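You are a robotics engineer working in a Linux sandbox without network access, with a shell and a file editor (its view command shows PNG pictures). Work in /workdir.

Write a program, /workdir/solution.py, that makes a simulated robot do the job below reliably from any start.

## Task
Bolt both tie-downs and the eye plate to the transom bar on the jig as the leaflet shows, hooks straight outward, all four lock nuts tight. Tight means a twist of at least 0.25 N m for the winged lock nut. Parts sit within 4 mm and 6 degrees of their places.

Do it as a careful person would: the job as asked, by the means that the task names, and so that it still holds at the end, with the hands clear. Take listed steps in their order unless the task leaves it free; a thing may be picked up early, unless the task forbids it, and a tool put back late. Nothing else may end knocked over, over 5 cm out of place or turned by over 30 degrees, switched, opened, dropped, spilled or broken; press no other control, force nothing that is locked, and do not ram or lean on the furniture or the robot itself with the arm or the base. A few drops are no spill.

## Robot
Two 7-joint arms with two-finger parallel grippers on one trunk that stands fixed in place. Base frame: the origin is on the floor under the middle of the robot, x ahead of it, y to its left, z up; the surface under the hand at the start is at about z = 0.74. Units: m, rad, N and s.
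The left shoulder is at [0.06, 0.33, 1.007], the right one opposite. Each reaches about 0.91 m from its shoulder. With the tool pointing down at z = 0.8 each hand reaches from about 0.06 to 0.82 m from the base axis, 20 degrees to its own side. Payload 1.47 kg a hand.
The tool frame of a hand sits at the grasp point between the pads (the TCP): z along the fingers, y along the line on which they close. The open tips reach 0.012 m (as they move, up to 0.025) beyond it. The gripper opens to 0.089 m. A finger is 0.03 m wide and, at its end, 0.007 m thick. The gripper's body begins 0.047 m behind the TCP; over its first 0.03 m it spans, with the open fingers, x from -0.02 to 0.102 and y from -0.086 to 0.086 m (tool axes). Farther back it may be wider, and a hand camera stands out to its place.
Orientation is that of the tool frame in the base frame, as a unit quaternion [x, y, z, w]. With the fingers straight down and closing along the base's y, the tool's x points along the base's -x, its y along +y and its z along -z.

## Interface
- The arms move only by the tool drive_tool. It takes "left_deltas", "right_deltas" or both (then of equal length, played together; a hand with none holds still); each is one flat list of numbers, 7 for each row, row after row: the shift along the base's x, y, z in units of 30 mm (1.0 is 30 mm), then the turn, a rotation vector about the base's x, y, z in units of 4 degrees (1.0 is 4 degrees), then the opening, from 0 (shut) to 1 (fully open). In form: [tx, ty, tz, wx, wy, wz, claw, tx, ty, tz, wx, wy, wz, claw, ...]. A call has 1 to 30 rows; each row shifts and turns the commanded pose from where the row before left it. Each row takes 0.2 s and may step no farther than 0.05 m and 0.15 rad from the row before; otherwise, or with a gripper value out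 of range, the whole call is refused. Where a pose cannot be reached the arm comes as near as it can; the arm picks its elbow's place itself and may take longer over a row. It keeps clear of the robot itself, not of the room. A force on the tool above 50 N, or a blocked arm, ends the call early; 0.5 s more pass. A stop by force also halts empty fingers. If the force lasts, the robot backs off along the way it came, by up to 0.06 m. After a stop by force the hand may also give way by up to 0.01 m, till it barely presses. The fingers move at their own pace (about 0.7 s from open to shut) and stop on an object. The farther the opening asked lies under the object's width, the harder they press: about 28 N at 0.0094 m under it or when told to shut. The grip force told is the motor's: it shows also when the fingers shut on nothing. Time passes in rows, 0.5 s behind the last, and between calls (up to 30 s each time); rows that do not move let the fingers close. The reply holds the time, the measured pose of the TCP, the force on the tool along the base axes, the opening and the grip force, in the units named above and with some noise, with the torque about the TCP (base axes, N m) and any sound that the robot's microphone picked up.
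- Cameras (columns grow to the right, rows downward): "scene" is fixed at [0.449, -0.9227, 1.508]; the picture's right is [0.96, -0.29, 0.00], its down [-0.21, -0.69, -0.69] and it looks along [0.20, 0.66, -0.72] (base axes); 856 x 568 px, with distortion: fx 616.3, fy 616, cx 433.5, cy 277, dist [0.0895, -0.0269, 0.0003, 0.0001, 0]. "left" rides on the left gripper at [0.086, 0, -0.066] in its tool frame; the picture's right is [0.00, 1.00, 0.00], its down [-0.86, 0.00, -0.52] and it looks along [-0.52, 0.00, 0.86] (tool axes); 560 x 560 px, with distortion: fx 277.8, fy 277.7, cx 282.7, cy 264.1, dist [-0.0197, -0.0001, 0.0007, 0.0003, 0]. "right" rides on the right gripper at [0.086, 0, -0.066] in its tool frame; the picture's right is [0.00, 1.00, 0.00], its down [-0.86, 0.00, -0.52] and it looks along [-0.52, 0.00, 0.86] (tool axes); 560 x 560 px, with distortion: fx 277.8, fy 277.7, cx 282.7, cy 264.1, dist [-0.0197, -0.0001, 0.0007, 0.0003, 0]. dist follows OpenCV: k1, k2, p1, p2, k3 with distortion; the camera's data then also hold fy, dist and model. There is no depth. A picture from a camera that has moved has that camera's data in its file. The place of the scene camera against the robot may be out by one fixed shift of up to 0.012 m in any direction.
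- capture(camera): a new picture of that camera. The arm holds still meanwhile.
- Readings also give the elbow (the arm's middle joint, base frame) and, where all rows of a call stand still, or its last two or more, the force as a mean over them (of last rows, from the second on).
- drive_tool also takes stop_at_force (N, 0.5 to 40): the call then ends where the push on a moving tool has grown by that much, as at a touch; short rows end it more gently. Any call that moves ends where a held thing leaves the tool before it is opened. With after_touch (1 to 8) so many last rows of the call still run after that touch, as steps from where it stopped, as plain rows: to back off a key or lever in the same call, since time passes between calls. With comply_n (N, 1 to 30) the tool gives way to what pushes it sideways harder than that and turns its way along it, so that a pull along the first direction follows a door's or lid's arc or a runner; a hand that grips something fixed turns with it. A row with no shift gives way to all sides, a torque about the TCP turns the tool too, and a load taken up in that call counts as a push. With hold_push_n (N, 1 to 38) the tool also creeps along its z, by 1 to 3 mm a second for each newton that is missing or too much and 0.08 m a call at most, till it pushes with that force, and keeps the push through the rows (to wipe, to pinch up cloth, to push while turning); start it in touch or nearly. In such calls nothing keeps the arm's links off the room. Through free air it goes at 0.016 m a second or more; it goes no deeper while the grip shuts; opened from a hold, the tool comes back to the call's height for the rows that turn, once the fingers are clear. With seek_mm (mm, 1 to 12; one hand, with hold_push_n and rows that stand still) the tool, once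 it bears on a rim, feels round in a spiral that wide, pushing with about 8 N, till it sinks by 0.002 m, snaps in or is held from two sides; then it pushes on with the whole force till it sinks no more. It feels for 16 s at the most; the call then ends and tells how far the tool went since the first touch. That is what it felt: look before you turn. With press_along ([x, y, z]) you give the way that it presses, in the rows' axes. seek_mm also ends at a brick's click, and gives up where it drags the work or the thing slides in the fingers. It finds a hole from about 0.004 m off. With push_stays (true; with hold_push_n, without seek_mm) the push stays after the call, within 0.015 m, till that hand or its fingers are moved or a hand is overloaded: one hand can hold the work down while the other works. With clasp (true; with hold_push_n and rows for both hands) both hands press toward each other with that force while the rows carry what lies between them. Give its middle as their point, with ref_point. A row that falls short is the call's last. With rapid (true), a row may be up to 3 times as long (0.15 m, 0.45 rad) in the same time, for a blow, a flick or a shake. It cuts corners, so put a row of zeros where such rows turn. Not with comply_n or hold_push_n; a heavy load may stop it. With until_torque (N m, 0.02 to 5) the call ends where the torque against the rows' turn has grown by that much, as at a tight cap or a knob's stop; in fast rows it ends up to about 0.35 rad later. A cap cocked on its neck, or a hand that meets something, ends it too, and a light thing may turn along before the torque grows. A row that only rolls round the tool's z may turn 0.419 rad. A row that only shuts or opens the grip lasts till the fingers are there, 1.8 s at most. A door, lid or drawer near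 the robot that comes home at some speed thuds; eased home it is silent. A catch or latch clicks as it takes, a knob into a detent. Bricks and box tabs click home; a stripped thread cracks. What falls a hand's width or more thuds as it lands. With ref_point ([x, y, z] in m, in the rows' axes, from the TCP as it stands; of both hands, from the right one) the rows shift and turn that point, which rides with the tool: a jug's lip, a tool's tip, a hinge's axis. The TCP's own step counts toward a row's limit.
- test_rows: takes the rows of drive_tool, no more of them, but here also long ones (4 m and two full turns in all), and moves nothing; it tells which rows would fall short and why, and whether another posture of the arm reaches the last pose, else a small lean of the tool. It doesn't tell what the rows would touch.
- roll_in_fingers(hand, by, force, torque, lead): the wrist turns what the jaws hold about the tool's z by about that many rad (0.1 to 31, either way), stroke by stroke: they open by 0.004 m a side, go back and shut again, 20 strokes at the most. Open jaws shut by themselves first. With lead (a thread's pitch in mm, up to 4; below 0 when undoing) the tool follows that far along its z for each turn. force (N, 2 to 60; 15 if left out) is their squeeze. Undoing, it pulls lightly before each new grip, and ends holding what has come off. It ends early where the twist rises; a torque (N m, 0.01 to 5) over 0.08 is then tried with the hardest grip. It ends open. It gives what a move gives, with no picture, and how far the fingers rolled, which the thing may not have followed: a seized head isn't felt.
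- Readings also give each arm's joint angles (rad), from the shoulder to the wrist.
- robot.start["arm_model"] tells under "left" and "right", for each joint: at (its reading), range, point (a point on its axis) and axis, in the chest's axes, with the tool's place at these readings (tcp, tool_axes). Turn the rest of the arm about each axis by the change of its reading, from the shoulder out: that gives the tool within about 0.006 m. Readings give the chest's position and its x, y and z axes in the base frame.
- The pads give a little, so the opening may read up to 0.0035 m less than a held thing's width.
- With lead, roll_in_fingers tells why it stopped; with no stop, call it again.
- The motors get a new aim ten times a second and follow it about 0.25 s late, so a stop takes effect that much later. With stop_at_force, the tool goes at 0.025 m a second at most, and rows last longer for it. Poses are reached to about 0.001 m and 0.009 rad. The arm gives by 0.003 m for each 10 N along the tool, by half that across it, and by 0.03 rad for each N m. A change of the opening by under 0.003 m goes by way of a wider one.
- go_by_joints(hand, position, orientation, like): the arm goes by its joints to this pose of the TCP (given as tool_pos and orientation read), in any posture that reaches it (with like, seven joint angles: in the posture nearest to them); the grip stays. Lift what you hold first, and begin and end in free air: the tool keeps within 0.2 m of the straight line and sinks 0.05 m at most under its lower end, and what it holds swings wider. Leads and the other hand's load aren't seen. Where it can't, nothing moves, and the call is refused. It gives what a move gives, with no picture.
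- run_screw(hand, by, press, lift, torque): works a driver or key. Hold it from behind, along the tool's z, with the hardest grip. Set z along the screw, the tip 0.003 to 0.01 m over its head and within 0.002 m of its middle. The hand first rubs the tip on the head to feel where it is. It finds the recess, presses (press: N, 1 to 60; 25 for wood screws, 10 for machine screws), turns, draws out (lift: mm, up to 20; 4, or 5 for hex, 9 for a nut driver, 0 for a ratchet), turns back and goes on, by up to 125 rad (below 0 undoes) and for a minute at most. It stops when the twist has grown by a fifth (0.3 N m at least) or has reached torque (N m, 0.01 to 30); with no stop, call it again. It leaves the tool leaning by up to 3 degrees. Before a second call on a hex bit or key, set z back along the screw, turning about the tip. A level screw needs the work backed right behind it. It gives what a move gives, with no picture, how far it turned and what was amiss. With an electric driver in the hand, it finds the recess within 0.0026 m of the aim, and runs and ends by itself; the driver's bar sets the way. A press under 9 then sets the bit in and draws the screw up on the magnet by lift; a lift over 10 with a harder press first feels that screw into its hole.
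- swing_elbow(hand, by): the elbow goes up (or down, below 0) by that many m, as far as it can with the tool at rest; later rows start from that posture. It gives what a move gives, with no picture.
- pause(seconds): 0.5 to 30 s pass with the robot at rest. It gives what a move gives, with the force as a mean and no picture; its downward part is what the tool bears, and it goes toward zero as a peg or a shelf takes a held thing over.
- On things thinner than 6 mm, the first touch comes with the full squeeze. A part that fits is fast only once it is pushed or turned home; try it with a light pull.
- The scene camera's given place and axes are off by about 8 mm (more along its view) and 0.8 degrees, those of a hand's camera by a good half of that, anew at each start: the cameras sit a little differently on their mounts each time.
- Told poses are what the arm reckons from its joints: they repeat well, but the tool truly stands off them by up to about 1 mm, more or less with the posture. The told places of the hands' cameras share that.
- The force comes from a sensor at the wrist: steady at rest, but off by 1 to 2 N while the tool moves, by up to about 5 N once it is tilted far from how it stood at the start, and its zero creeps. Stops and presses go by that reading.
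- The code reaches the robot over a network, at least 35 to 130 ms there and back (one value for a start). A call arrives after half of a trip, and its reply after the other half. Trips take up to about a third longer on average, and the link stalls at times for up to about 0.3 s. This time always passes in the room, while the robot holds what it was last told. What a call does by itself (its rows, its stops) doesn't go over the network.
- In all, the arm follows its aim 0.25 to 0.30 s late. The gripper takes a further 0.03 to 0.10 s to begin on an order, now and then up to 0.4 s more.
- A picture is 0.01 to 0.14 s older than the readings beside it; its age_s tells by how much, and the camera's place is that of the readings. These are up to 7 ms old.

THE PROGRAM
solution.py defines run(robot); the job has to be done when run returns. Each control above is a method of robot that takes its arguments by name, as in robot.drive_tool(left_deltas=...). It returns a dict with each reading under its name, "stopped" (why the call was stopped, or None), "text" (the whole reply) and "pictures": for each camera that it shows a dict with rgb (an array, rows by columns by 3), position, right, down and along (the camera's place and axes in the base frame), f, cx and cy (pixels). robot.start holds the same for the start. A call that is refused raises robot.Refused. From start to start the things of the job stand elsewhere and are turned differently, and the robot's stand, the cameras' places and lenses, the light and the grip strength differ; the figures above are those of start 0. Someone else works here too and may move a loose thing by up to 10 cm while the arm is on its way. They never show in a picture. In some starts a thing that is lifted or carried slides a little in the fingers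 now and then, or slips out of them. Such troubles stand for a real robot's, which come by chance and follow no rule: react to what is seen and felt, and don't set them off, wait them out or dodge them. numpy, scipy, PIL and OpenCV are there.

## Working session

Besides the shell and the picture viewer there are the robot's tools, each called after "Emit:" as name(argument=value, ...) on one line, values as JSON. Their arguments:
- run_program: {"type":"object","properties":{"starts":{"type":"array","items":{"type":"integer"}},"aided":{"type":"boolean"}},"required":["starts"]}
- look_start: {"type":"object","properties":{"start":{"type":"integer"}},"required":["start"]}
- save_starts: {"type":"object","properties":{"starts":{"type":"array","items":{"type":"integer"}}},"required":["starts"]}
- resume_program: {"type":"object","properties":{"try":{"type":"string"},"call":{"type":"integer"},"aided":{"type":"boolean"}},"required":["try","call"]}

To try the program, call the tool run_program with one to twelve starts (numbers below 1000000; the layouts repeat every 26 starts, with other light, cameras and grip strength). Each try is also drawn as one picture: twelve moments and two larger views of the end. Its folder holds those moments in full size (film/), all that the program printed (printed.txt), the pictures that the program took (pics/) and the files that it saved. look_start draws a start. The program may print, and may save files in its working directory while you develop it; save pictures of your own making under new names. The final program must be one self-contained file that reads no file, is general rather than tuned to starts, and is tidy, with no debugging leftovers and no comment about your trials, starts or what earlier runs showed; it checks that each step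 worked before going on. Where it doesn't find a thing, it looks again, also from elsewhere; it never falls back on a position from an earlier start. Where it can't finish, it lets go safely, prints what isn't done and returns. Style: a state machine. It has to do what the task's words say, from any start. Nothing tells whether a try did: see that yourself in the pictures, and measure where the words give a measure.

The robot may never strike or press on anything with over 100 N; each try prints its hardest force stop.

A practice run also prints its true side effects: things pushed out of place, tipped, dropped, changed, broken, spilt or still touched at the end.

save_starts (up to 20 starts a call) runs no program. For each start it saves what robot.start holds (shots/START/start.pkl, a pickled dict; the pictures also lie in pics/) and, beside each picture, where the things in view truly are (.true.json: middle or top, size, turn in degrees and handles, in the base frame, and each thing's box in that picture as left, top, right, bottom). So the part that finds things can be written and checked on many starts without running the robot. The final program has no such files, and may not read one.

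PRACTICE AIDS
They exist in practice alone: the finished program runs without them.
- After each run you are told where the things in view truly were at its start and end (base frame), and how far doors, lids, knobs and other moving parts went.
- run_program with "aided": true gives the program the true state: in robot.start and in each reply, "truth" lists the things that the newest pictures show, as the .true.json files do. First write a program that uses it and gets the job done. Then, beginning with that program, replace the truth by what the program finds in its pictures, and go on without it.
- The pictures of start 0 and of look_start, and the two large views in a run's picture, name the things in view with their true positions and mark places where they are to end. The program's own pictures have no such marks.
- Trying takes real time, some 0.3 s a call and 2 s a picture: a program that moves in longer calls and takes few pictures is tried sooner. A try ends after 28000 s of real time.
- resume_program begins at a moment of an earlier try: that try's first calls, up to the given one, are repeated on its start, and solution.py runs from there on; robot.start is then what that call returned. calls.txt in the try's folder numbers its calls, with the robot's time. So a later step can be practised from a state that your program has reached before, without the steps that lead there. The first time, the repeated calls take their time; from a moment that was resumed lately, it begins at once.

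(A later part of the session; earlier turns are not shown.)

Emit:
run_program(starts=[53,54,56,57,58,59,65,73,78,86,87,88], aided=true)

```text
start 53: the program ran to its end; ended at 616 s after 366 calls; force stops 1, the hardest at 60 N; side effects: none; picture: runs/025_start53/film.png
truly, at the start (base frame, m): short hex bolt middle [0.6, 0.162, 0.777], turned -98.0 degrees; wide backing washer middle [0.66, 0.424, 0.76], turned -93.0 degrees; small gold washer middle [0.559, -0.101, 0.76], turned -97.0 degrees; short hex bolt middle [0.594, 0.121, 0.777], turned -98.0 degrees; wide backing washer middle [0.657, 0.374, 0.76], turned -93.0 degrees; small gold washer middle [0.553, -0.144, 0.76], turned -97.0 degrees; short hex bolt middle [0.588, 0.079, 0.777], turned -98.0 degrees; wide backing washer middle [0.654, 0.324, 0.76], turned -93.0 degrees; small gold washer middle [0.548, -0.187, 0.76], turned -97.0 degrees; short hex bolt middle [0.582, 0.037, 0.777], turned -98.0 degrees; wide backing washer middle [0.651, 0.275, 0.76], turned -93.0 degrees; small gold washer middle [0.542, -0.229, 0.76], turned -97.0 degrees; transom bar middle [0.803, 0.044, 0.759], turned -94.0 degrees; gold eye plate middle [0.676, -0.254, 0.761], turned -143.0 degrees; retractable tie-down middle [0.813, 0.436, 0.771], turned 175.0 degrees; retractable tie-down middle [0.74, -0.415, 0.771], turned 0.0 degrees
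truly, at the end (base frame, m): short hex bolt middle [0.771, 0.127, 0.772], turned -78.0 degrees; wide backing washer middle [0.772, 0.127, 0.779], turned -9.0 degrees; small gold washer middle [0.559, -0.101, 0.76], turned -97.0 degrees; short hex bolt middle [0.787, 0.056, 0.772], turned -69.0 degrees; wide backing washer middle [0.786, 0.056, 0.779], turned 19.0 degrees; small gold washer middle [0.553, -0.144, 0.76], turned -97.0 degrees; short hex bolt middle [0.682, -0.095, 0.764], turned 142.0 degrees; wide backing washer middle [0.684, -0.078, 0.763], turned -179.0 degrees; small gold washer middle [0.548, -0.187, 0.76], turned -97.0 degrees; short hex bolt middle [0.718, -0.134, 0.756], turned -89.0 degrees; wide backing washer middle [0.732, -0.136, 0.75], turned -40.0 degrees; small gold washer middle [0.542, -0.229, 0.76], turned -97.0 degrees; transom bar middle [0.799, 0.009, 0.759], turned -77.0 degrees; gold eye plate middle [0.732, -0.011, 0.765], turned 91.0 degrees; retractable tie-down middle [0.813, 0.436, 0.771], turned 175.0 degrees; retractable tie-down middle [0.74, -0.415, 0.771], turned 0.0 degrees
approach: the eye plate is not where it was seen
[294 499s] located eye plate (602.2 -330.0 740.0 y37.6 t0.0) (675.0 -309.0 740.0 y39.5 t0.0) TRUE[-0.  -0.   0.5] y-0.5 t0
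align: the right arm was stopped on its way: stopped in row 15 (right hand): the force on the tool passed its limit at 60 N (the readings are from after the stop); the commanded pose is now the measured one
[307 522s] recover True (672.7 -280.0 857.1 y-2.7 t13.5) TRUE[-0.5  2.3 40. ] y0.7 t13
[342 577s] UNCONFIRMED eye plate 0.17
check: the eye plate is not on its seat
[346 583s] located eye plate (689.3 -10.6 799.8 y-90.0 t0.0) (728.7 -11.0 740.0 y-88.7 t0.0) TRUE[ 3.3 -0.   4.5] y-0.3 t13
choose: no way is left to mount the eye plate
not done: 1 x eye plate not mounted, 2 x tie-down not mounted, 4 x gold washer not mounted, 4 x wing nut not mounted
real 981 sim 615.7 calls 366 pics 91

start 54: the program ran to its end; ended at 1002 s after 592 calls; force stops 0; side effects: none; picture: runs/025_start54/film.png
truly, at the start (base frame, m): short hex bolt middle [0.549, 0.092, 0.777], turned -81.0 degrees; wide backing washer middle [0.564, 0.365, 0.76], turned -104.0 degrees; small gold washer middle [0.584, -0.103, 0.76], turned -81.0 degrees; short hex bolt middle [0.555, 0.05, 0.777], turned -81.0 degrees; wide backing washer middle [0.552, 0.316, 0.76], turned -104.0 degrees; small gold washer middle [0.59, -0.146, 0.76], turned -81.0 degrees; short hex bolt middle [0.561, 0.009, 0.777], turned -81.0 degrees; wide backing washer middle [0.54, 0.268, 0.76], turned -104.0 degrees; small gold washer middle [0.597, -0.188, 0.76], turned -81.0 degrees; short hex bolt middle [0.568, -0.033, 0.777], turned -81.0 degrees; wide backing washer middle [0.527, 0.219, 0.76], turned -104.0 degrees; small gold washer middle [0.603, -0.231, 0.76], turned -81.0 degrees; transom bar middle [0.842, 0.002, 0.759], turned 98.0 degrees; gold eye plate middle [0.87,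 -0.43, 0.761], turned -109.0 degrees; retractable tie-down middle [0.719, 0.389, 0.771], turned 85.0 degrees; retractable tie-down middle [0.75, -0.518, 0.771], turned -84.0 degrees
truly, at the end (base frame, m): short hex bolt middle [0.685, 0.055, 0.785], turned -94.0 degrees; small gold washer middle [0.685, 0.055, 0.804], turned -67.0 degrees; short hex bolt middle [0.685, -0.017, 0.785], turned -93.0 degrees; small gold washer middle [0.685, -0.017, 0.804], turned -43.0 degrees; short hex bolt middle [0.685, -0.113, 0.785], turned -94.0 degrees; small gold washer middle [0.685, -0.114, 0.804], turned -79.0 degrees; short hex bolt middle [0.685, -0.185, 0.785], turned -92.0 degrees; small gold washer middle [0.685, -0.186, 0.804], turned -87.0 degrees; transom bar middle [0.685, -0.066, 0.781], turned 90.0 degrees; gold eye plate middle [0.686, -0.066, 0.821], turned -90.0 degrees; retractable tie-down middle [0.685, 0.144, 0.831], turned 90.0 degrees; retractable tie-down middle [0.684, -0.275, 0.831], turned -90.0 degrees; winged lock nut middle [0.685, -0.017, 0.825], turned -180.0 degrees; winged lock nut middle [0.685, 0.055, 0.825], turned -171.0 degrees; winged lock nut middle [0.685, -0.113, 0.825], turned 160.0 degrees; winged lock nut middle [0.685, -0.185, 0.825], turned 151.0 degrees
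approach: the gold washer is not where it was seen
[390 685s] located gold washer (583.8 -104.7 759.0 y98.5 t0.0) (584.1 -104.6 759.0 y98.5 t0.0) TRUE[-0.1  1.6  0. ] y0.5 t0
done: all parts are mounted and all four nuts are tight
real 2844 sim 1002.2 calls 592 pics 134

start 56: the program ran to its end; ended at 1034 s after 634 calls; force stops 0; side effects: none; picture: runs/025_start56/film.png
truly, at the start (base frame, m): short hex bolt middle [0.611, 0.205, 0.777], turned -104.0 degrees; wide backing washer middle [0.604, 0.477, 0.76], turned -110.0 degrees; small gold washer middle [0.542, 0.011, 0.76], turned -83.0 degrees; short hex bolt middle [0.601, 0.164, 0.777], turned -104.0 degrees; wide backing washer middle [0.587, 0.43, 0.76], turned -110.0 degrees; small gold washer middle [0.547, -0.032, 0.76], turned -83.0 degrees; short hex bolt middle [0.591, 0.123, 0.777], turned -104.0 degrees; wide backing washer middle [0.569, 0.383, 0.76], turned -110.0 degrees; small gold washer middle [0.552, -0.075, 0.76], turned -83.0 degrees; short hex bolt middle [0.58, 0.083, 0.777], turned -104.0 degrees; wide backing washer middle [0.552, 0.336, 0.76], turned -110.0 degrees; small gold washer middle [0.557, -0.118, 0.76], turned -83.0 degrees; transom bar middle [0.794, 0.106, 0.759], turned 86.0 degrees; gold eye plate middle [0.576, -0.372, 0.761], turned 24.0 degrees; retractable tie-down middle [0.761, 0.479, 0.771], turned -139.0 degrees; retractable tie-down middle [0.88, -0.372, 0.771], turned 12.0 degrees
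truly, at the end (base frame, m): short hex bolt middle [0.685, 0.155, 0.785], turned -93.0 degrees; small gold washer middle [0.685, 0.155, 0.804], turned -87.0 degrees; short hex bolt middle [0.685, 0.083, 0.785], turned -94.0 degrees; small gold washer middle [0.685, 0.083, 0.804], turned -37.0 degrees; short hex bolt middle [0.685, -0.013, 0.785], turned -92.0 degrees; small gold washer middle [0.685, -0.013, 0.804], turned -45.0 degrees; short hex bolt middle [0.685, -0.085, 0.785], turned -94.0 degrees; small gold washer middle [0.686, -0.085, 0.804], turned -72.0 degrees; transom bar middle [0.686, 0.035, 0.781], turned 90.0 degrees; gold eye plate middle [0.685, 0.035, 0.821], turned 90.0 degrees; retractable tie-down middle [0.685, 0.246, 0.831], turned 90.0 degrees; retractable tie-down middle [0.685, -0.176, 0.831], turned -90.0 degrees; winged lock nut middle [0.685, -0.013, 0.825], turned -9.0 degrees; winged lock nut middle [0.685, 0.155, 0.825], turned 120.0 degrees; winged lock nut middle [0.685, 0.083, 0.825], turned -60.0 degrees; winged lock nut middle [0.685, -0.085, 0.825], turned -10.0 degrees
done: all parts are mounted and all four nuts are tight
real 2923 sim 1033.8 calls 634 pics 140

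start 57: the program ran to its end; ended at 1033 s after 635 calls; force stops 0; side effects: none; picture: runs/025_start57/film.png
truly, at the start (base frame, m): short hex bolt middle [0.574, 0.02, 0.777], turned -100.0 degrees; wide backing washer middle [0.634, 0.242, 0.76], turned -109.0 degrees; small gold washer middle [0.555, -0.223, 0.76], turned -89.0 degrees; short hex bolt middle [0.567, -0.022, 0.777], turned -100.0 degrees; wide backing washer middle [0.618, 0.195, 0.76], turned -109.0 degrees; small gold washer middle [0.556, -0.266, 0.76], turned -89.0 degrees; short hex bolt middle [0.559, -0.063, 0.777], turned -100.0 degrees; wide backing washer middle [0.601, 0.148, 0.76], turned -109.0 degrees; small gold washer middle [0.557, -0.309, 0.76], turned -89.0 degrees; short hex bolt middle [0.551, -0.104, 0.777], turned -100.0 degrees; wide backing washer middle [0.585, 0.101, 0.76], turned -109.0 degrees; small gold washer middle [0.557, -0.352, 0.76], turned -89.0 degrees; transom bar middle [0.813, -0.163, 0.759], turned 89.0 degrees; gold eye plate middle [0.768, -0.483, 0.761], turned 4.0 degrees; retractable tie-down middle [0.763, 0.25, 0.771], turned -57.0 degrees; retractable tie-down middle [0.766, -0.559, 0.771], turned 4.0 degrees
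truly, at the end (base frame, m): short hex bolt middle [0.685, -0.045, 0.785], turned -92.0 degrees; small gold washer middle [0.685, -0.045, 0.804], turned -41.0 degrees; short hex bolt middle [0.685, -0.117, 0.785], turned -95.0 degrees; small gold washer middle [0.685, -0.117, 0.804], turned -78.0 degrees; short hex bolt middle [0.685, -0.213, 0.785], turned -94.0 degrees; small gold washer middle [0.685, -0.213, 0.804], turned -88.0 degrees; short hex bolt middle [0.685, -0.285, 0.785], turned -154.0 degrees; small gold washer middle [0.684, -0.285, 0.804], turned -97.0 degrees; transom bar middle [0.685, -0.166, 0.781], turned 90.0 degrees; gold eye plate middle [0.685, -0.165, 0.821], turned 90.0 degrees; retractable tie-down middle [0.685, 0.045, 0.831], turned 90.0 degrees; retractable tie-down middle [0.685, -0.374, 0.831], turned -89.0 degrees; winged lock nut middle [0.685, -0.213, 0.825], turned 150.0 degrees; winged lock nut middle [0.685, -0.117, 0.825], turned -19.0 degrees; winged lock nut middle [0.685, -0.285, 0.825], turned -21.0 degrees; winged lock nut middle [0.685, -0.045, 0.825], turned 161.0 degrees
done: all parts are mounted and all four nuts are tight
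real 2718 sim 1032.9 calls 635 pics 144

start 58: the program ran to its end; ended at 1032 s after 652 calls; force stops 0; side effects: none; picture: runs/025_start58/film.png
truly, at the start (base frame, m): short hex bolt middle [0.552, 0.127, 0.777], turned -96.0 degrees; wide backing washer middle [0.569, 0.364, 0.76], turned -81.0 degrees; small gold washer middle [0.55, -0.062, 0.76], turned -86.0 degrees; short hex bolt middle [0.547, 0.085, 0.777], turned -96.0 degrees; wide backing washer middle [0.577, 0.315, 0.76], turned -81.0 degrees; small gold washer middle [0.554, -0.105, 0.76], turned -86.0 degrees; short hex bolt middle [0.543, 0.044, 0.777], turned -96.0 degrees; wide backing washer middle [0.585, 0.265, 0.76], turned -81.0 degrees; small gold washer middle [0.557, -0.148, 0.76], turned -86.0 degrees; short hex bolt middle [0.539, 0.002, 0.777], turned -96.0 degrees; wide backing washer middle [0.592, 0.216, 0.76], turned -81.0 degrees; small gold washer middle [0.56, -0.191, 0.76], turned -86.0 degrees; transom bar middle [0.818, 0.092, 0.759], turned 82.0 degrees; gold eye plate middle [0.623, -0.076, 0.761], turned 94.0 degrees; retractable tie-down middle [0.684, 0.312, 0.771], turned 80.0 degrees; retractable tie-down middle [0.736, -0.47, 0.771], turned -17.0 degrees
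truly, at the end (base frame, m): small gold washer middle [0.685, 0.054, 0.804], turned -98.0 degrees; small gold washer middle [0.686, -0.017, 0.804], turned -83.0 degrees; short hex bolt middle [0.685, -0.113, 0.785], turned -95.0 degrees; small gold washer middle [0.685, -0.114, 0.804], turned -81.0 degrees; short hex bolt middle [0.685, -0.185, 0.785], turned -91.0 degrees; small gold washer middle [0.685, -0.186, 0.804], turned -89.0 degrees; transom bar middle [0.685, -0.066, 0.781], turned 90.0 degrees; gold eye plate middle [0.686, -0.066, 0.821], turned 90.0 degrees; retractable tie-down middle [0.686, 0.144, 0.831], turned 90.0 degrees; retractable tie-down middle [0.685, -0.275, 0.831], turned -90.0 degrees; winged lock nut middle [0.685, -0.017, 0.825], turned -1.0 degrees; winged lock nut middle [0.685, -0.185, 0.825], turned 150.0 degrees; winged lock nut middle [0.685, -0.113, 0.825], turned 160.0 degrees; winged lock nut middle [0.685, 0.054, 0.825], turned -78.0 degrees; long peg strip middle [0.581, 0.29, 0.752], turned -81.0 degrees; bronze bush middle [0.285, -0.76, 0.746], turned 180.0 degrees
align: the part has slipped out of the fingers
[495 795s] recover False (663.1 -213.2 875.8 y49.9 t0.4) TRUE?
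[499 800s] located wing nut (663.1 -213.2 875.8 y49.9 t0.4) (618.1 -318.3 740.0 y43.0 t0.0) TRUE?
align: the part has slipped out of the fingers
[568 905s] recover False (619.4 42.2 813.3 y121.1 t1.1) TRUE?
[573 910s] located wing nut (619.4 42.2 813.3 y121.1 t1.1) (622.8 39.1 740.0 y139.3 t0.0) TRUE?
done: all parts are mounted and all four nuts are tight
real 2856 sim 1031.7 calls 652 pics 146

start 59: the program ran to its end; ended at 1003 s after 614 calls; force stops 0; side effects: none; picture: runs/025_start59/film.png
truly, at the start (base frame, m): short hex bolt middle [0.585, 0.111, 0.777], turned -111.0 degrees; wide backing washer middle [0.604, 0.399, 0.76], turned -104.0 degrees; small gold washer middle [0.572, -0.144, 0.76], turned -92.0 degrees; short hex bolt middle [0.57, 0.072, 0.777], turned -111.0 degrees; wide backing washer middle [0.592, 0.351, 0.76], turned -104.0 degrees; small gold washer middle [0.57, -0.187, 0.76], turned -92.0 degrees; short hex bolt middle [0.555, 0.033, 0.777], turned -111.0 degrees; wide backing washer middle [0.58, 0.302, 0.76], turned -104.0 degrees; small gold washer middle [0.569, -0.23, 0.76], turned -92.0 degrees; short hex bolt middle [0.539, -0.006, 0.777], turned -111.0 degrees; wide backing washer middle [0.568, 0.254, 0.76], turned -104.0 degrees; small gold washer middle [0.567, -0.273, 0.76], turned -92.0 degrees; transom bar middle [0.8, -0.063, 0.759], turned -99.0 degrees; gold eye plate middle [0.744, -0.375, 0.761], turned -6.0 degrees; retractable tie-down middle [0.709, 0.363, 0.771], turned 101.0 degrees; retractable tie-down middle [0.805, -0.476, 0.771], turned 9.0 degrees
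truly, at the end (base frame, m): short hex bolt middle [0.685, 0.055, 0.785], turned -93.0 degrees; small gold washer middle [0.684, 0.054, 0.804], turned -99.0 degrees; short hex bolt middle [0.685, -0.017, 0.785], turned -95.0 degrees; small gold washer middle [0.685, -0.017, 0.804], turned -81.0 degrees; short hex bolt middle [0.685, -0.113, 0.785], turned -155.0 degrees; small gold washer middle [0.685, -0.114, 0.804], turned -78.0 degrees; small gold washer middle [0.685, -0.186, 0.804], turned -90.0 degrees; transom bar middle [0.685, -0.065, 0.781], turned -90.0 degrees; gold eye plate middle [0.685, -0.066, 0.821], turned -90.0 degrees; retractable tie-down middle [0.686, 0.144, 0.831], turned 90.0 degrees; retractable tie-down middle [0.684, -0.276, 0.831], turned -90.0 degrees; winged lock nut middle [0.685, 0.055, 0.825], turned 120.0 degrees; winged lock nut middle [0.685, -0.185, 0.825], turned 150.0 degrees; winged lock nut middle [0.685, -0.113, 0.825], turned 0.0 degrees; winged lock nut middle [0.685, -0.017, 0.825], turned 161.0 degrees; long peg strip middle [0.586, 0.326, 0.752], turned -104.0 degrees
approach: the wing nut is not where it was seen
[529 857s] located wing nut (623.7 -283.9 740.0 y83.0 t0.0) (593.4 -353.2 740.0 y73.2 t0.0) TRUE?
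done: all parts are mounted and all four nuts are tight
real 2611 sim 1003.3 calls 614 pics 143

start 65: the program ran to its end; ended at 176 s after 97 calls; force stops 0; side effects: none; picture: runs/025_start65/film.png
truly, at the start (base frame, m): short hex bolt middle [0.621, 0.122, 0.777], turned -72.0 degrees; wide backing washer middle [0.683, 0.348, 0.76], turned -102.0 degrees; small gold washer middle [0.648, -0.136, 0.76], turned -96.0 degrees; short hex bolt middle [0.634, 0.082, 0.777], turned -72.0 degrees; wide backing washer middle [0.673, 0.299, 0.76], turned -102.0 degrees; small gold washer middle [0.643, -0.178, 0.76], turned -96.0 degrees; short hex bolt middle [0.646, 0.042, 0.777], turned -72.0 degrees; wide backing washer middle [0.663, 0.25, 0.76], turned -102.0 degrees; small gold washer middle [0.639, -0.221, 0.76], turned -96.0 degrees; short hex bolt middle [0.659, 0.002, 0.777], turned -72.0 degrees; wide backing washer middle [0.652, 0.201, 0.76], turned -102.0 degrees; small gold washer middle [0.634, -0.264, 0.76], turned -96.0 degrees; transom bar middle [0.839, -0.036, 0.759], turned -77.0 degrees; gold eye plate middle [0.586, -0.464, 0.761], turned 64.0 degrees; retractable tie-down middle [0.774, 0.39, 0.771], turned -96.0 degrees; retractable tie-down middle [0.812, -0.456, 0.771], turned -34.0 degrees
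truly, at the end (base frame, m): short hex bolt middle [0.621, 0.122, 0.777], turned -72.0 degrees; wide backing washer middle [0.683, 0.348, 0.76], turned -102.0 degrees; small gold washer middle [0.648, -0.136, 0.76], turned -96.0 degrees; short hex bolt middle [0.634, 0.082, 0.777], turned -72.0 degrees; wide backing washer middle [0.673, 0.299, 0.76], turned -102.0 degrees; small gold washer middle [0.643, -0.178, 0.76], turned -96.0 degrees; short hex bolt middle [0.646, 0.042, 0.777], turned -72.0 degrees; wide backing washer middle [0.663, 0.25, 0.76], turned -102.0 degrees; small gold washer middle [0.639, -0.221, 0.76], turned -96.0 degrees; short hex bolt middle [0.659, 0.002, 0.777], turned -72.0 degrees; wide backing washer middle [0.652, 0.201, 0.76], turned -102.0 degrees; small gold washer middle [0.634, -0.264, 0.76], turned -96.0 degrees; transom bar middle [0.839, -0.036, 0.759], turned -77.0 degrees; gold eye plate middle [0.586, -0.464, 0.761], turned 64.0 degrees; retractable tie-down middle [0.774, 0.39, 0.771], turned -96.0 degrees; retractable tie-down middle [0.812, -0.456, 0.771], turned -34.0 degrees
[35 65s] missing ['eye plate', 'tie-down', 'wing nut']
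[51 102s] missing ['eye plate', 'wing nut']
[65 126s] missing ['wing nut']
[79 149s] missing ['wing nut']
search: not found: wing nut
not done: 4 x bolt not mounted, 4 x wide washer not mounted, 1 x bar not mounted, 1 x eye plate not mounted, 2 x tie-down not mounted, 4 x gold washer not mounted, 4 x wing nut not mounted
real 265 sim 175.9 calls 97 pics 33

start 73: the program ran to its end; ended at 402 s after 243 calls; force stops 0; side effects: none; picture: runs/025_start73/film.png
truly, at the start (base frame, m): short hex bolt middle [0.597, 0.156, 0.777], turned -88.0 degrees; wide backing washer middle [0.61, 0.372, 0.76], turned -101.0 degrees; small gold washer middle [0.668, -0.037, 0.76], turned -90.0 degrees; short hex bolt middle [0.598, 0.114, 0.777], turned -88.0 degrees; wide backing washer middle [0.6, 0.323, 0.76], turned -101.0 degrees; small gold washer middle [0.669, -0.08, 0.76], turned -90.0 degrees; short hex bolt middle [0.6, 0.072, 0.777], turned -88.0 degrees; wide backing washer middle [0.59, 0.274, 0.76], turned -101.0 degrees; small gold washer middle [0.669, -0.123, 0.76], turned -90.0 degrees; short hex bolt middle [0.601, 0.03, 0.777], turned -88.0 degrees; wide backing washer middle [0.58, 0.225, 0.76], turned -101.0 degrees; small gold washer middle [0.669, -0.166, 0.76], turned -90.0 degrees; transom bar middle [0.827, -0.026, 0.759], turned -99.0 degrees; gold eye plate middle [0.817, -0.327, 0.761], turned -2.0 degrees; retractable tie-down middle [0.713, 0.403, 0.771], turned -108.0 degrees; retractable tie-down middle [0.773, -0.477, 0.771], turned -71.0 degrees
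truly, at the end (base frame, m): short hex bolt middle [0.735, 0.105, 0.785], turned -90.0 degrees; wide backing washer middle [0.735, 0.105, 0.761], turned -122.0 degrees; small gold washer middle [0.668, -0.037, 0.76], turned -90.0 degrees; short hex bolt middle [0.735, 0.033, 0.785], turned -90.0 degrees; wide backing washer middle [0.6, 0.323, 0.76], turned -101.0 degrees; small gold washer middle [0.669, -0.08, 0.76], turned -90.0 degrees; short hex bolt middle [0.735, -0.063, 0.785], turned -89.0 degrees; wide backing washer middle [0.59, 0.274, 0.76], turned -101.0 degrees; small gold washer middle [0.669, -0.123, 0.76], turned -90.0 degrees; short hex bolt middle [0.735, -0.135, 0.785], turned -90.0 degrees; wide backing washer middle [0.674, 0.036, 0.755], turned -57.0 degrees; small gold washer middle [0.669, -0.166, 0.76], turned -90.0 degrees; transom bar middle [0.827, -0.026, 0.759], turned -99.0 degrees; gold eye plate middle [0.817, -0.327, 0.761], turned -2.0 degrees; retractable tie-down middle [0.713, 0.403, 0.771], turned -108.0 degrees; retractable tie-down middle [0.773, -0.477, 0.771], turned -71.0 degrees
align: the part has slipped out of the fingers
[177 295s] recover False (652.5 -3.1 835.4 y42.0 t2.2) TRUE[ 21.5  39.1 -81.4] y81.0 t90
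[181 299s] missing ['wide washer']
[197 329s] missing ['wide washer']
[211 352s] missing ['wide washer']
[225 374s] missing ['wide washer']
search: not found: wide washer
not done: 3 x wide washer not mounted, 1 x bar not mounted, 1 x eye plate not mounted, 2 x tie-down not mounted, 4 x gold washer not mounted, 4 x wing nut not mounted
real 622 sim 402.4 calls 243 pics 67

start 78: the program ran to its end; ended at 996 s after 617 calls; force stops 0; side effects: none; picture: runs/025_start78/film.png
truly, at the start (base frame, m): short hex bolt middle [0.574, 0.068, 0.777], turned -88.0 degrees; wide backing washer middle [0.567, 0.323, 0.76], turned -96.0 degrees; small gold washer middle [0.56, -0.134, 0.76], turned -86.0 degrees; short hex bolt middle [0.575, 0.026, 0.777], turned -88.0 degrees; wide backing washer middle [0.562, 0.273, 0.76], turned -96.0 degrees; small gold washer middle [0.563, -0.177, 0.76], turned -86.0 degrees; short hex bolt middle [0.576, -0.016, 0.777], turned -88.0 degrees; wide backing washer middle [0.557, 0.224, 0.76], turned -96.0 degrees; small gold washer middle [0.567, -0.22, 0.76], turned -86.0 degrees; short hex bolt middle [0.577, -0.058, 0.777], turned -88.0 degrees; wide backing washer middle [0.552, 0.174, 0.76], turned -96.0 degrees; small gold washer middle [0.57, -0.263, 0.76], turned -86.0 degrees; transom bar middle [0.806, -0.095, 0.759], turned -90.0 degrees; gold eye plate middle [0.831, -0.463, 0.761], turned 62.0 degrees; retractable tie-down middle [0.701, 0.31, 0.771], turned 71.0 degrees; retractable tie-down middle [0.81, -0.614, 0.771], turned -18.0 degrees
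truly, at the end (base frame, m): short hex bolt middle [0.685, 0.005, 0.785], turned -93.0 degrees; small gold washer middle [0.685, 0.004, 0.804], turned -99.0 degrees; short hex bolt middle [0.685, -0.067, 0.785], turned -92.0 degrees; small gold washer middle [0.685, -0.068, 0.804], turned -53.0 degrees; short hex bolt middle [0.685, -0.163, 0.785], turned -92.0 degrees; small gold washer middle [0.685, -0.164, 0.804], turned -88.0 degrees; short hex bolt middle [0.685, -0.235, 0.785], turned -92.0 degrees; small gold washer middle [0.685, -0.236, 0.804], turned -91.0 degrees; transom bar middle [0.685, -0.116, 0.781], turned -90.0 degrees; gold eye plate middle [0.685, -0.116, 0.821], turned 90.0 degrees; retractable tie-down middle [0.685, 0.094, 0.831], turned 90.0 degrees; retractable tie-down middle [0.686, -0.326, 0.831], turned -90.0 degrees; winged lock nut middle [0.685, -0.235, 0.825], turned 151.0 degrees; winged lock nut middle [0.685, -0.067, 0.825], turned 171.0 degrees; winged lock nut middle [0.685, -0.163, 0.825], turned -29.0 degrees; long peg strip middle [0.56, 0.249, 0.752], turned -95.0 degrees
done: all parts are mounted and all four nuts are tight
real 2909 sim 995.6 calls 617 pics 141

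start 86: the program ran to its end; ended at 1045 s after 625 calls; force stops 0; side effects: none; picture: runs/025_start86/film.png
truly, at the start (base frame, m): short hex bolt middle [0.533, 0.038, 0.777], turned -67.0 degrees; wide backing washer middle [0.567, 0.346, 0.76], turned -89.0 degrees; small gold washer middle [0.547, -0.175, 0.76], turned -78.0 degrees; short hex bolt middle [0.549, -0.001, 0.777], turned -67.0 degrees; wide backing washer middle [0.568, 0.296, 0.76], turned -89.0 degrees; small gold washer middle [0.556, -0.217, 0.76], turned -78.0 degrees; short hex bolt middle [0.566, -0.04, 0.777], turned -67.0 degrees; wide backing washer middle [0.569, 0.246, 0.76], turned -89.0 degrees; small gold washer middle [0.565, -0.259, 0.76], turned -78.0 degrees; short hex bolt middle [0.582, -0.078, 0.777], turned -67.0 degrees; wide backing washer middle [0.569, 0.196, 0.76], turned -89.0 degrees; small gold washer middle [0.575, -0.301, 0.76], turned -78.0 degrees; transom bar middle [0.812, -0.058, 0.759], turned -91.0 degrees; gold eye plate middle [0.728, -0.624, 0.761], turned -9.0 degrees; retractable tie-down middle [0.645, 0.246, 0.771], turned -87.0 degrees; retractable tie-down middle [0.785, -0.489, 0.771], turned 7.0 degrees
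truly, at the end (base frame, m): short hex bolt middle [0.685, 0.004, 0.785], turned -92.0 degrees; small gold washer middle [0.684, 0.004, 0.804], turned -58.0 degrees; small gold washer middle [0.684, -0.067, 0.804], turned -42.0 degrees; short hex bolt middle [0.685, -0.163, 0.785], turned -94.0 degrees; small gold washer middle [0.684, -0.163, 0.804], turned -81.0 degrees; small gold washer middle [0.685, -0.235, 0.804], turned -46.0 degrees; transom bar middle [0.684, -0.115, 0.781], turned -90.0 degrees; gold eye plate middle [0.685, -0.116, 0.821], turned 90.0 degrees; retractable tie-down middle [0.685, 0.093, 0.831], turned 90.0 degrees; retractable tie-down middle [0.684, -0.325, 0.831], turned -90.0 degrees; winged lock nut middle [0.685, 0.004, 0.825], turned -9.0 degrees; winged lock nut middle [0.685, -0.235, 0.825], turned -29.0 degrees; winged lock nut middle [0.685, -0.067, 0.825], turned -20.0 degrees; winged lock nut middle [0.685, -0.163, 0.825], turned 156.0 degrees; long peg strip middle [0.568, 0.271, 0.752], turned -89.0 degrees; short peg strip middle [0.561, -0.238, 0.752], turned -78.0 degrees
done: all parts are mounted and all four nuts are tight
real 2872 sim 1044.8 calls 625 pics 138

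start 87: the program ran to its end; ended at 301 s after 184 calls; force stops 0; side effects: none; picture: runs/025_start87/film.png
truly, at the start (base frame, m): short hex bolt middle [0.541, 0.112, 0.777], turned -97.0 degrees; wide backing washer middle [0.609, 0.394, 0.76], turned -81.0 degrees; small gold washer middle [0.577, -0.104, 0.76], turned -85.0 degrees; short hex bolt middle [0.536, 0.07, 0.777], turned -97.0 degrees; wide backing washer middle [0.617, 0.345, 0.76], turned -81.0 degrees; small gold washer middle [0.581, -0.147, 0.76], turned -85.0 degrees; short hex bolt middle [0.531, 0.028, 0.777], turned -97.0 degrees; wide backing washer middle [0.625, 0.295, 0.76], turned -81.0 degrees; small gold washer middle [0.584, -0.19, 0.76], turned -85.0 degrees; short hex bolt middle [0.526, -0.013, 0.777], turned -97.0 degrees; wide backing washer middle [0.633, 0.246, 0.76], turned -81.0 degrees; small gold washer middle [0.588, -0.233, 0.76], turned -85.0 degrees; transom bar middle [0.825, -0.061, 0.759], turned -86.0 degrees; gold eye plate middle [0.56, -0.339, 0.761], turned -66.0 degrees; retractable tie-down middle [0.798, 0.34, 0.771], turned -113.0 degrees; retractable tie-down middle [0.792, -0.385, 0.771], turned -8.0 degrees
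truly, at the end (base frame, m): short hex bolt middle [0.685, 0.055, 0.785], turned -89.0 degrees; wide backing washer middle [0.609, 0.394, 0.76], turned -81.0 degrees; small gold washer middle [0.577, -0.104, 0.76], turned -85.0 degrees; short hex bolt middle [0.685, -0.017, 0.785], turned -91.0 degrees; wide backing washer middle [0.617, 0.345, 0.76], turned -81.0 degrees; small gold washer middle [0.581, -0.147, 0.76], turned -85.0 degrees; short hex bolt middle [0.685, -0.114, 0.785], turned -90.0 degrees; wide backing washer middle [0.625, 0.295, 0.76], turned -81.0 degrees; small gold washer middle [0.584, -0.19, 0.76], turned -85.0 degrees; short hex bolt middle [0.525, -0.043, 0.753], turned 140.0 degrees; wide backing washer middle [0.633, 0.246, 0.76], turned -81.0 degrees; small gold washer middle [0.588, -0.233, 0.76], turned -85.0 degrees; transom bar middle [0.825, -0.061, 0.759], turned -86.0 degrees; gold eye plate middle [0.56, -0.339, 0.761], turned -66.0 degrees; retractable tie-down middle [0.798, 0.34, 0.771], turned -113.0 degrees; retractable tie-down middle [0.792, -0.385, 0.771], turned -8.0 degrees
align: the part has slipped out of the fingers
[118 196s] recover False (556.6 -56.4 833.3 y84.7 t0.3) TRUE[ -31.5   13.4 -111.8] y55.3 t107
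[122 200s] missing ['bolt']
[138 229s] missing ['bolt']
[152 251s] missing ['bolt']
[166 274s] missing ['bolt']
search: not found: bolt
not done: 1 x bolt not mounted, 4 x wide washer not mounted, 1 x bar not mounted, 1 x eye plate not mounted, 2 x tie-down not mounted, 4 x gold washer not mounted, 4 x wing nut not mounted
real 448 sim 300.5 calls 184 pics 54

start 88: the program ran to its end; ended at 948 s after 621 calls; force stops 0; side effects: none; picture: runs/025_start88/film.png
truly, at the start (base frame, m): short hex bolt middle [0.586, 0.042, 0.777], turned -86.0 degrees; wide backing washer middle [0.59, 0.278, 0.76], turned -82.0 degrees; small gold washer middle [0.572, -0.198, 0.76], turned -100.0 degrees; short hex bolt middle [0.588, 0.0, 0.777], turned -86.0 degrees; wide backing washer middle [0.597, 0.228, 0.76], turned -82.0 degrees; small gold washer middle [0.565, -0.24, 0.76], turned -100.0 degrees; short hex bolt middle [0.591, -0.042, 0.777], turned -86.0 degrees; wide backing washer middle [0.603, 0.179, 0.76], turned -82.0 degrees; small gold washer middle [0.557, -0.283, 0.76], turned -100.0 degrees; short hex bolt middle [0.594, -0.084, 0.777], turned -86.0 degrees; wide backing washer middle [0.61, 0.129, 0.76], turned -82.0 degrees; small gold washer middle [0.549, -0.325, 0.76], turned -100.0 degrees; transom bar middle [0.786, -0.192, 0.759], turned -92.0 degrees; gold eye plate middle [0.865, -0.191, 0.761], turned -86.0 degrees; retractable tie-down middle [0.827, 0.227, 0.771], turned -11.0 degrees; retractable tie-down middle [0.712, -0.566, 0.771], turned -135.0 degrees
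truly, at the end (base frame, m): short hex bolt middle [0.685, 0.005, 0.785], turned -94.0 degrees; small gold washer middle [0.685, 0.004, 0.804], turned -95.0 degrees; small gold washer middle [0.684, -0.067, 0.804], turned -89.0 degrees; small gold washer middle [0.684, -0.164, 0.804], turned -87.0 degrees; small gold washer middle [0.684, -0.236, 0.804], turned -89.0 degrees; transom bar middle [0.684, -0.115, 0.781], turned -90.0 degrees; gold eye plate middle [0.684, -0.116, 0.821], turned -90.0 degrees; retractable tie-down middle [0.685, 0.095, 0.831], turned 90.0 degrees; retractable tie-down middle [0.684, -0.325, 0.831], turned -90.0 degrees; winged lock nut middle [0.685, 0.005, 0.825], turned 171.0 degrees; winged lock nut middle [0.685, -0.235, 0.825], turned -29.0 degrees; winged lock nut middle [0.685, -0.163, 0.825], turned 150.0 degrees; winged lock nut middle [0.685, -0.067, 0.825], turned -9.0 degrees; short peg strip middle [0.561, -0.262, 0.752], turned -100.0 degrees; blue butt cup middle [0.575, 0.712, 0.754], turned -90.0 degrees; long peg strip middle [0.599, 0.203, 0.752], turned -82.0 degrees
approach: the tie-down is not where it was seen
[324 516s] located tie-down (738.4 242.4 740.0 y-10.6 t0.0) (717.4 265.8 740.0 y5.0 t0.0) TRUE[-0.1  1.4  0. ] y0.0 t0
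[359 581s] MISS tie-down 14.10
[366 588s] MISS tie-down 15.90
[399 636s] MISS gold washer 12.20
[409 646s] MISS gold washer 14.20
[416 654s] MISS gold washer 12.40
[423 661s] MISS gold washer 14.10
[577 875s] MISS wing nut 12.11
done: all parts are mounted and all four nuts are tight
real 2919 sim 948.4 calls 621 pics 135
```

```bash
cd /workdir; grep -v "candidate\|stage\|pinpoint" runs/025_start53/log.txt | sed -n '/----- bar/,/----- eye/p' | cut -c1-190 | head -40; grep -h "mount" runs/025_start65/log.txt runs/024_start65/log.txt
```

```text
[251 408s] ----- bar None left (84.0 3.3 62.6 y-90.0 t45.0) 13.40 (761.4 -89.1 740.0 y85.0 t0.0)
[256 423s] hover (804.0 44.7 740.0 y85.6 t0.0) (801.8 45.3 740.0 y85.5 t0.0) 0.80 TRUE[ 1.2 -1.3  0. ] y0.5 t0
[260 430s] hooked [ 0.74 -0.06 -5.36] [0.2 0.6 4. ]
[262 439s] dragged (763.6 -87.0 740.0 y85.5 t0.0) (761.4 -89.1 740.0 y85.0 t0.0) [0.9 2.3 6.1]
[263 440s] ----- bar 0 right (-3.2 0.0 33.0 y0.0 t28.0) 5.26 (685.4 -14.7 761.8 y90.0 t0.0)
[268 454s] hover (763.6 -87.0 740.0 y85.5 t0.0) (763.1 -86.0 740.0 y86.1 t0.0) 0.93 TRUE[-0.1 -1.   0. ] y-0.1 t0
[271 460s] down [ 0.85 -0.62  0.28]
[272 461s] grip 50.00 50.00 [-1.8  0.3 -0.5] 27.6
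[274 462s] lifted 50.00 TRUE[-0.4 -0.9  0.1] y-0.0 t0
[276 466s] seat [0.51 0.06 0.  ] 1.00
[281 473s] above False [-0.23 -0.35 56.9 ] TRUE[ 0.4 -0.   0.3] y-0.3 t0
[282 479s] touch [ 0.55 -0.24  0.29] 0.00 [-2.2  1.6 -1.4]
[286 484s] check bar [ 0.87 -0.39  0.  ] 0.07 0.84 TRUE[ 0.1 -0.4  0.2] y0.0 t0
[286 484s] ----- eye plate 0 right (0.0 3.7 38.1 y-90.0 t20.0) 0.35 (685.4 -14.7 799.8 y90.0 t0.0)
[17 32s] mount [-0.61 -0.51 -1.86] [0.21 0.14 0.06] 604
[35 65s] mount [-3.02  0.74 -0.98] [-0.16  0.39  0.96] 51
[16 30s] mount [-0.68 -0.67 -1.84] [ 0.19  0.15 -0.05] 633
[34 63s] mount [-3.25  2.17 -2.74] [0.09 0.56 0.01] 71
```

View /workdir/runs/025_start53/film.png

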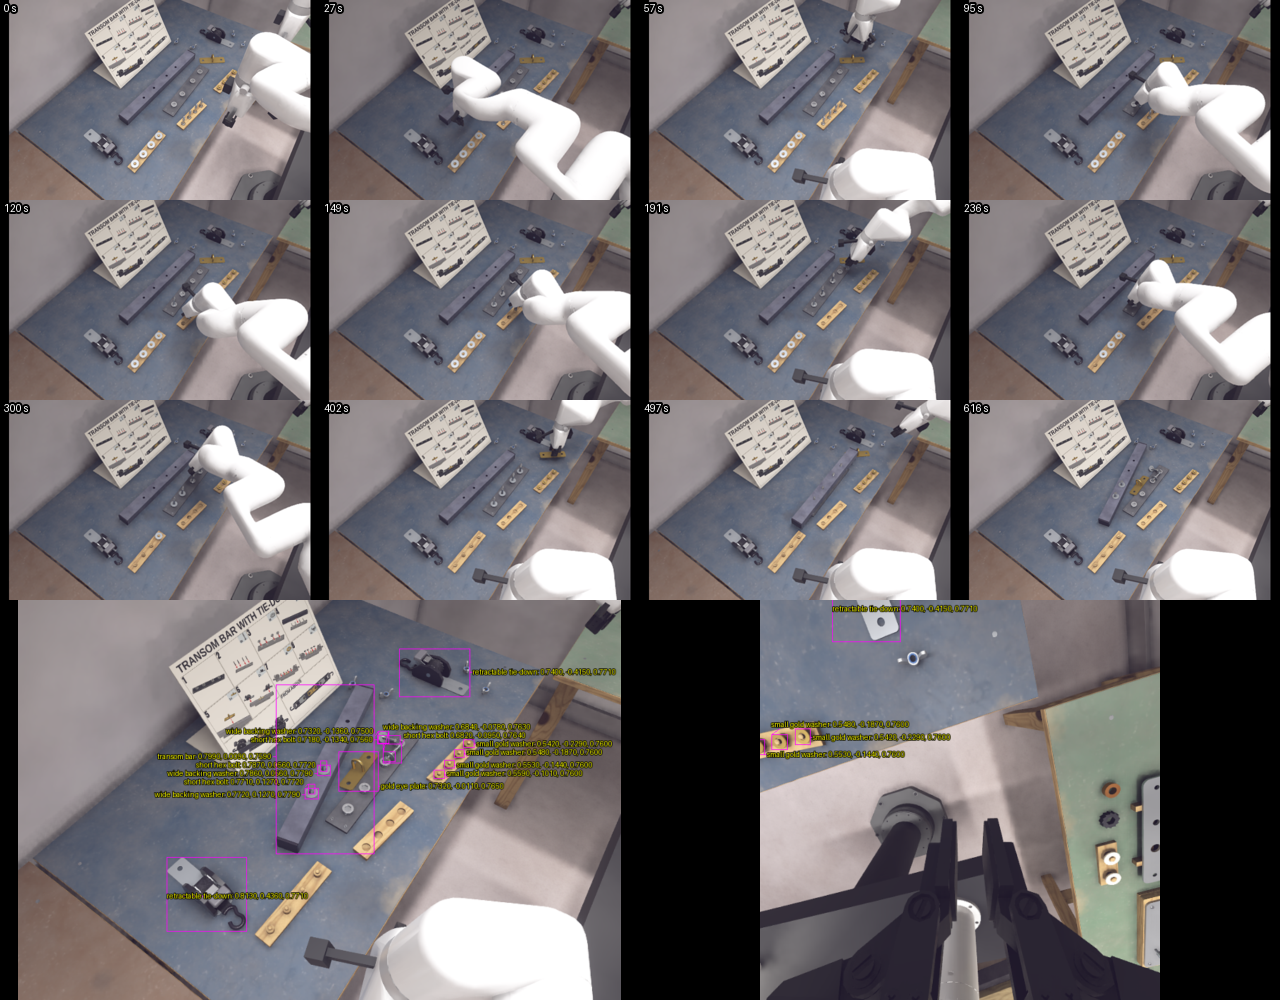

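```bash
cd /workdir && grep -v "candidate\|stage\|pinpoint" runs/025_start53/log.txt | sed -n '/----- eye/,$p' | cut -c1-170 | head -14; echo; grep -v "candidate\|pinpoint" runs/025_start88/log.txt | sed -n '/----- tie/,/----- wing/p' | grep -v "stage" | cut -c1-130 | head -64
```

```text
[238 380s] ----- eye plate None right (0.0 0.0 36.3 y0.0 t0.0) 1.01 (601.4 -329.1 740.0 y37.5 t0.0)
[241 391s] hover (676.2 -253.7 740.0 y37.5 t0.0) (676.8 -253.4 740.0 y37.5 t0.0) 1.00 TRUE[-0.8 -0.6  0.5] y-0.5 t0
[244 396s] down [0.07 0.39 0.14]
[245 397s] grip 35.30 36.00 [ 0.1  0.3 -0.3] 27.8
[247 398s] lifted 35.30 TRUE[-1.  -0.6 -0.1] y-0.6 t0
[249 406s] set down (602.2 -330.0 740.0 y37.6 t0.4) [ 0.2  0.2 -0.1]
[251 408s] ----- bar None left (84.0 3.3 62.6 y-90.0 t45.0) 13.40 (761.4 -89.1 740.0 y85.0 t0.0)
[256 423s] hover (804.0 44.7 740.0 y85.6 t0.0) (801.8 45.3 740.0 y85.5 t0.0) 0.80 TRUE[ 1.2 -1.3  0. ] y0.5 t0
[260 430s] hooked [ 0.74 -0.06 -5.36] [0.2 0.6 4. ]
[262 439s] dragged (763.6 -87.0 740.0 y85.5 t0.0) (761.4 -89.1 740.0 y85.0 t0.0) [0.9 2.3 6.1]
[263 440s] ----- bar 0 right (-3.2 0.0 33.0 y0.0 t28.0) 5.26 (685.4 -14.7 761.8 y90.0 t0.0)
[268 454s] hover (763.6 -87.0 740.0 y85.5 t0.0) (763.1 -86.0 740.0 y86.1 t0.0) 0.93 TRUE[-0.1 -1.   0. ] y-0.1 t0
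[271 460s] down [ 0.85 -0.62  0.28]
[272 461s] grip 50.00 50.00 [-1.8  0.3 -0.5] 27.6

[279 446s] ----- tie-down 0 right (95.0 -0.0 33.9 y180.0 t10.0) 1.57 (684.5 -234.3 799.8 y-89.9 t0.0)
[282 451s] hover (775.5 -499.2 740.0 y-134.5 t0.0) (775.0 -499.7 740.0 y-134.7 t0.0) 1.00 TRUE[ 0.4 -2.3  0. ] y-0.3 t0
[285 457s] down [0.17 0.53 0.21]
[286 458s] grip 56.10 56.00 [-0.1 -0.2  1.4] 27.9
[288 460s] lifted 56.10 TRUE[-0.6 -1.5 -0.3] y-0.4 t0
[290 464s] seat [-0.35  1.23  0.  ] 1.00
[296 471s] above False [-0.22  0.2  19.37] TRUE[-0.3 -0.9  0.5] y-0.2 t1
[297 476s] touch [0.25 0.35 0.83] 0.00 [ 0.5  0.1 -1.4]
[301 480s] check tie-down [-0.58  0.88  0.  ] 0.22 1.00 TRUE[ 0.6 -0.9  0.2] y-0.1 t0
[317 506s] found rack of gold washers (560.8 -259.7 740.0 y80.0 t0.0) (560.6 -260.0 740.0 y80.0 t0.0)
[317 506s] found tie-down (738.2 242.4 740.0 y-10.6 t0.0) (738.4 242.4 740.0 y-10.6 t0.0)
[317 506s] found wing nut (602.7 -403.0 740.0 y34.8 t0.0) (602.2 -403.8 740.0 y34.9 t0.0)
[317 506s] found wing nut (566.9 -457.8 740.0 y29.4 t0.0) (566.6 -457.8 740.0 y29.5 t0.0)
[317 506s] found wing nut (554.9 -532.6 740.0 y60.4 t0.0) (554.3 -532.8 740.0 y60.4 t0.0)
[317 506s] found wing nut (514.6 -382.3 740.0 y26.7 t0.0) (513.9 -382.4 740.0 y26.4 t0.0)
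[317 506s] ----- tie-down None left (88.0 0.0 36.2 y0.0 t30.0) 3.89 (708.7 320.4 740.0 y-74.9 t0.0)
[320 513s] hover (738.4 242.4 740.0 y-10.6 t0.0) (734.4 237.8 740.0 y-3.1 t0.0) 0.19 TRUE[-17.3  42.    0. ] y8.1 t0
[320 513s] SETBACK APPROACH the tie-down is not where it was seen
[324 516s] found tie-down (738.4 242.4 740.0 y-10.6 t0.0) (717.4 265.8 740.0 y5.0 t0.0)
[324 516s] located tie-down (738.4 242.4 740.0 y-10.6 t0.0) (717.4 265.8 740.0 y5.0 t0.0) TRUE[-0.1  1.4  0. ] y0.0 t0
[324 516s] ----- tie-down None left (89.2 0.0 35.4 y0.0 t20.0) 3.53 (708.7 320.4 740.0 y-74.9 t0.0)
[327 520s] hover (717.4 265.8 740.0 y5.0 t0.0) (717.4 265.7 740.0 y5.2 t0.0) 1.00 TRUE[0.  1.2 0. ] y-0.2 t0
[331 528s] down [-0.55 -0.18 -0.54]
[332 530s] grip 56.10 56.00 [ 0.4 -0.3  0. ] 27.6
[334 532s] lifted 56.10 TRUE[ 0.6 -0.2  0.2] y-0.3 t0
[336 541s] set down (708.6 320.5 740.2 y-74.5 t0.2) [-0.3 -0.4 -1.6]
[338 544s] ----- tie-down 1 left (93.0 0.0 31.6 y180.0 t0.0) 1.78 (684.1 5.7 799.8 y90.1 t0.0)
[341 552s] hover (708.6 320.5 740.0 y-74.5 t0.0) (708.9 319.3 740.0 y-74.7 t0.0) 1.00 TRUE[0.3 1.5 0. ] y-0.3 t0
[344 558s] down [ 0.22  0.23 -0.11]
[345 559s] grip 56.10 56.00 [-0.4 -0.2  0.6] 27.4
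[347 561s] lifted 56.10 TRUE[-0.   1.1  0.1] y-0.5 t0
[350 570s] seat [ 0.74 -1.48  0.  ] 1.00
[358 579s] above False [ 0.23 -0.46 19.39] TRUE[-0.5 -0.9  0.2] y-0.4 t0
[359 581s] touch [ 0.54 -0.17 15.41] 0.00 [ 0.1  0.6 -2.6]
[359 581s] MISS tie-down 14.10
[365 586s] above False [ 0.3  -2.46 18.89] TRUE[-0.4 -0.9 -0.3] y0.2 t0
[366 588s] touch [ 0.15 -2.78 16.95] 0.00 [-0.1  0.  -1.2]
[366 588s] MISS tie-down 15.90
[375 597s] above False [ 0.84  2.37 18.1 ] TRUE[-0.2 -0.6  0.1] y-0.3 t0
[376 601s] touch [0.34 2.26 0.03] 0.00 [ 0.5 -0.4 -1.5]
[380 605s] check tie-down [0.02 0.64 0.  ] -0.07 0.95 TRUE[0.4 1.8 0.2] y-0.1 t0
[380 605s] ----- gold washer 3 right (0.8 -0.9 24.2 y-50.0 t20.0) 2.83 (684.1 5.7 802.8 y80.1 t0.0)
[385 617s] hover (571.9 -196.5 759.0 y80.0 t0.0) (571.8 -195.9 759.0 y80.0 t0.0) 0.75 TRUE[ 0.2 -2.1  0. ] y0.0 t0
[388 621s] down [0.45 0.13 0.26]
[389 623s] grip 23.70 24.00 [-0.1 -0.2  0.5] 17.0
[391 625s] lifted 23.70 TRUE[ 0.2 -1.8 -0.4] y0.8 t1
[393 628s] seat [-0.65  3.38  0.  ] 0.76
[398 634s] above False [-0.24 -0.22 16.6 ] TRUE[ 0.8 -1.8  0.6] y0.8 t1
[399 636s] touch [ 0.66 -0.92 12.2 ] 5.41 [-0.2 -1.1  0.5]
[399 636s] MISS gold washer 12.20
[408 644s] above False [ 1.26  0.98 15.  ] TRUE[ 0.3 -1.   0.2] y0.8 t1
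[409 646s] touch [ 1.36  1.18 14.2 ] 5.41 [-0.2 -0.3  0.9]
[409 646s] MISS gold washer 14.20
[415 652s] above False [-1.84 -1.22 16.5 ] TRUE[ 0.4 -1.8  0.7] y0.8 t2
[416 654s] touch [-1.03 -1.02 12.4 ] 5.41 [ 1.1 -0.7  1.3]
[416 654s] MISS gold washer 12.40
[422 659s] above False [ 0.06  2.32 15.91] TRUE[ 0.5 -1.4  0.3] y1.0 t2
[423 661s] touch [ 0.32  2.5  14.11] 5.41 [ 0.1 -0.3  1.3]
[423 661s] MISS gold washer 14.10
[431 668s] above False [-0.34 -1.98 16.01] TRUE[ 0.9 -1.1  0.2] y2.0 t2
[432 671s] touch [ 0.36 -1.78  4.91] 5.41 [-0.3 -0.3  1.7]
[436 675s] check gold washer [ 0.62 -1.45  0.  ] 0.00 0.85 TRUE[ 1.6 -4.1  0.2] y4.9 t0
[436 675s] ----- gold washer 0 right (0.2 -1.2 24.2 y-80.0 t20.0) 2.90 (684.5 -234.3 802.8 y90.1 t0.0)
[439 681s] hover (549.4 -323.5 759.0 y80.0 t0.0) (549.8 -323.5 759.0 y80.0 t0.0) 0.93 TRUE[-0.8 -1.5  0. ] y0.0 t0
```

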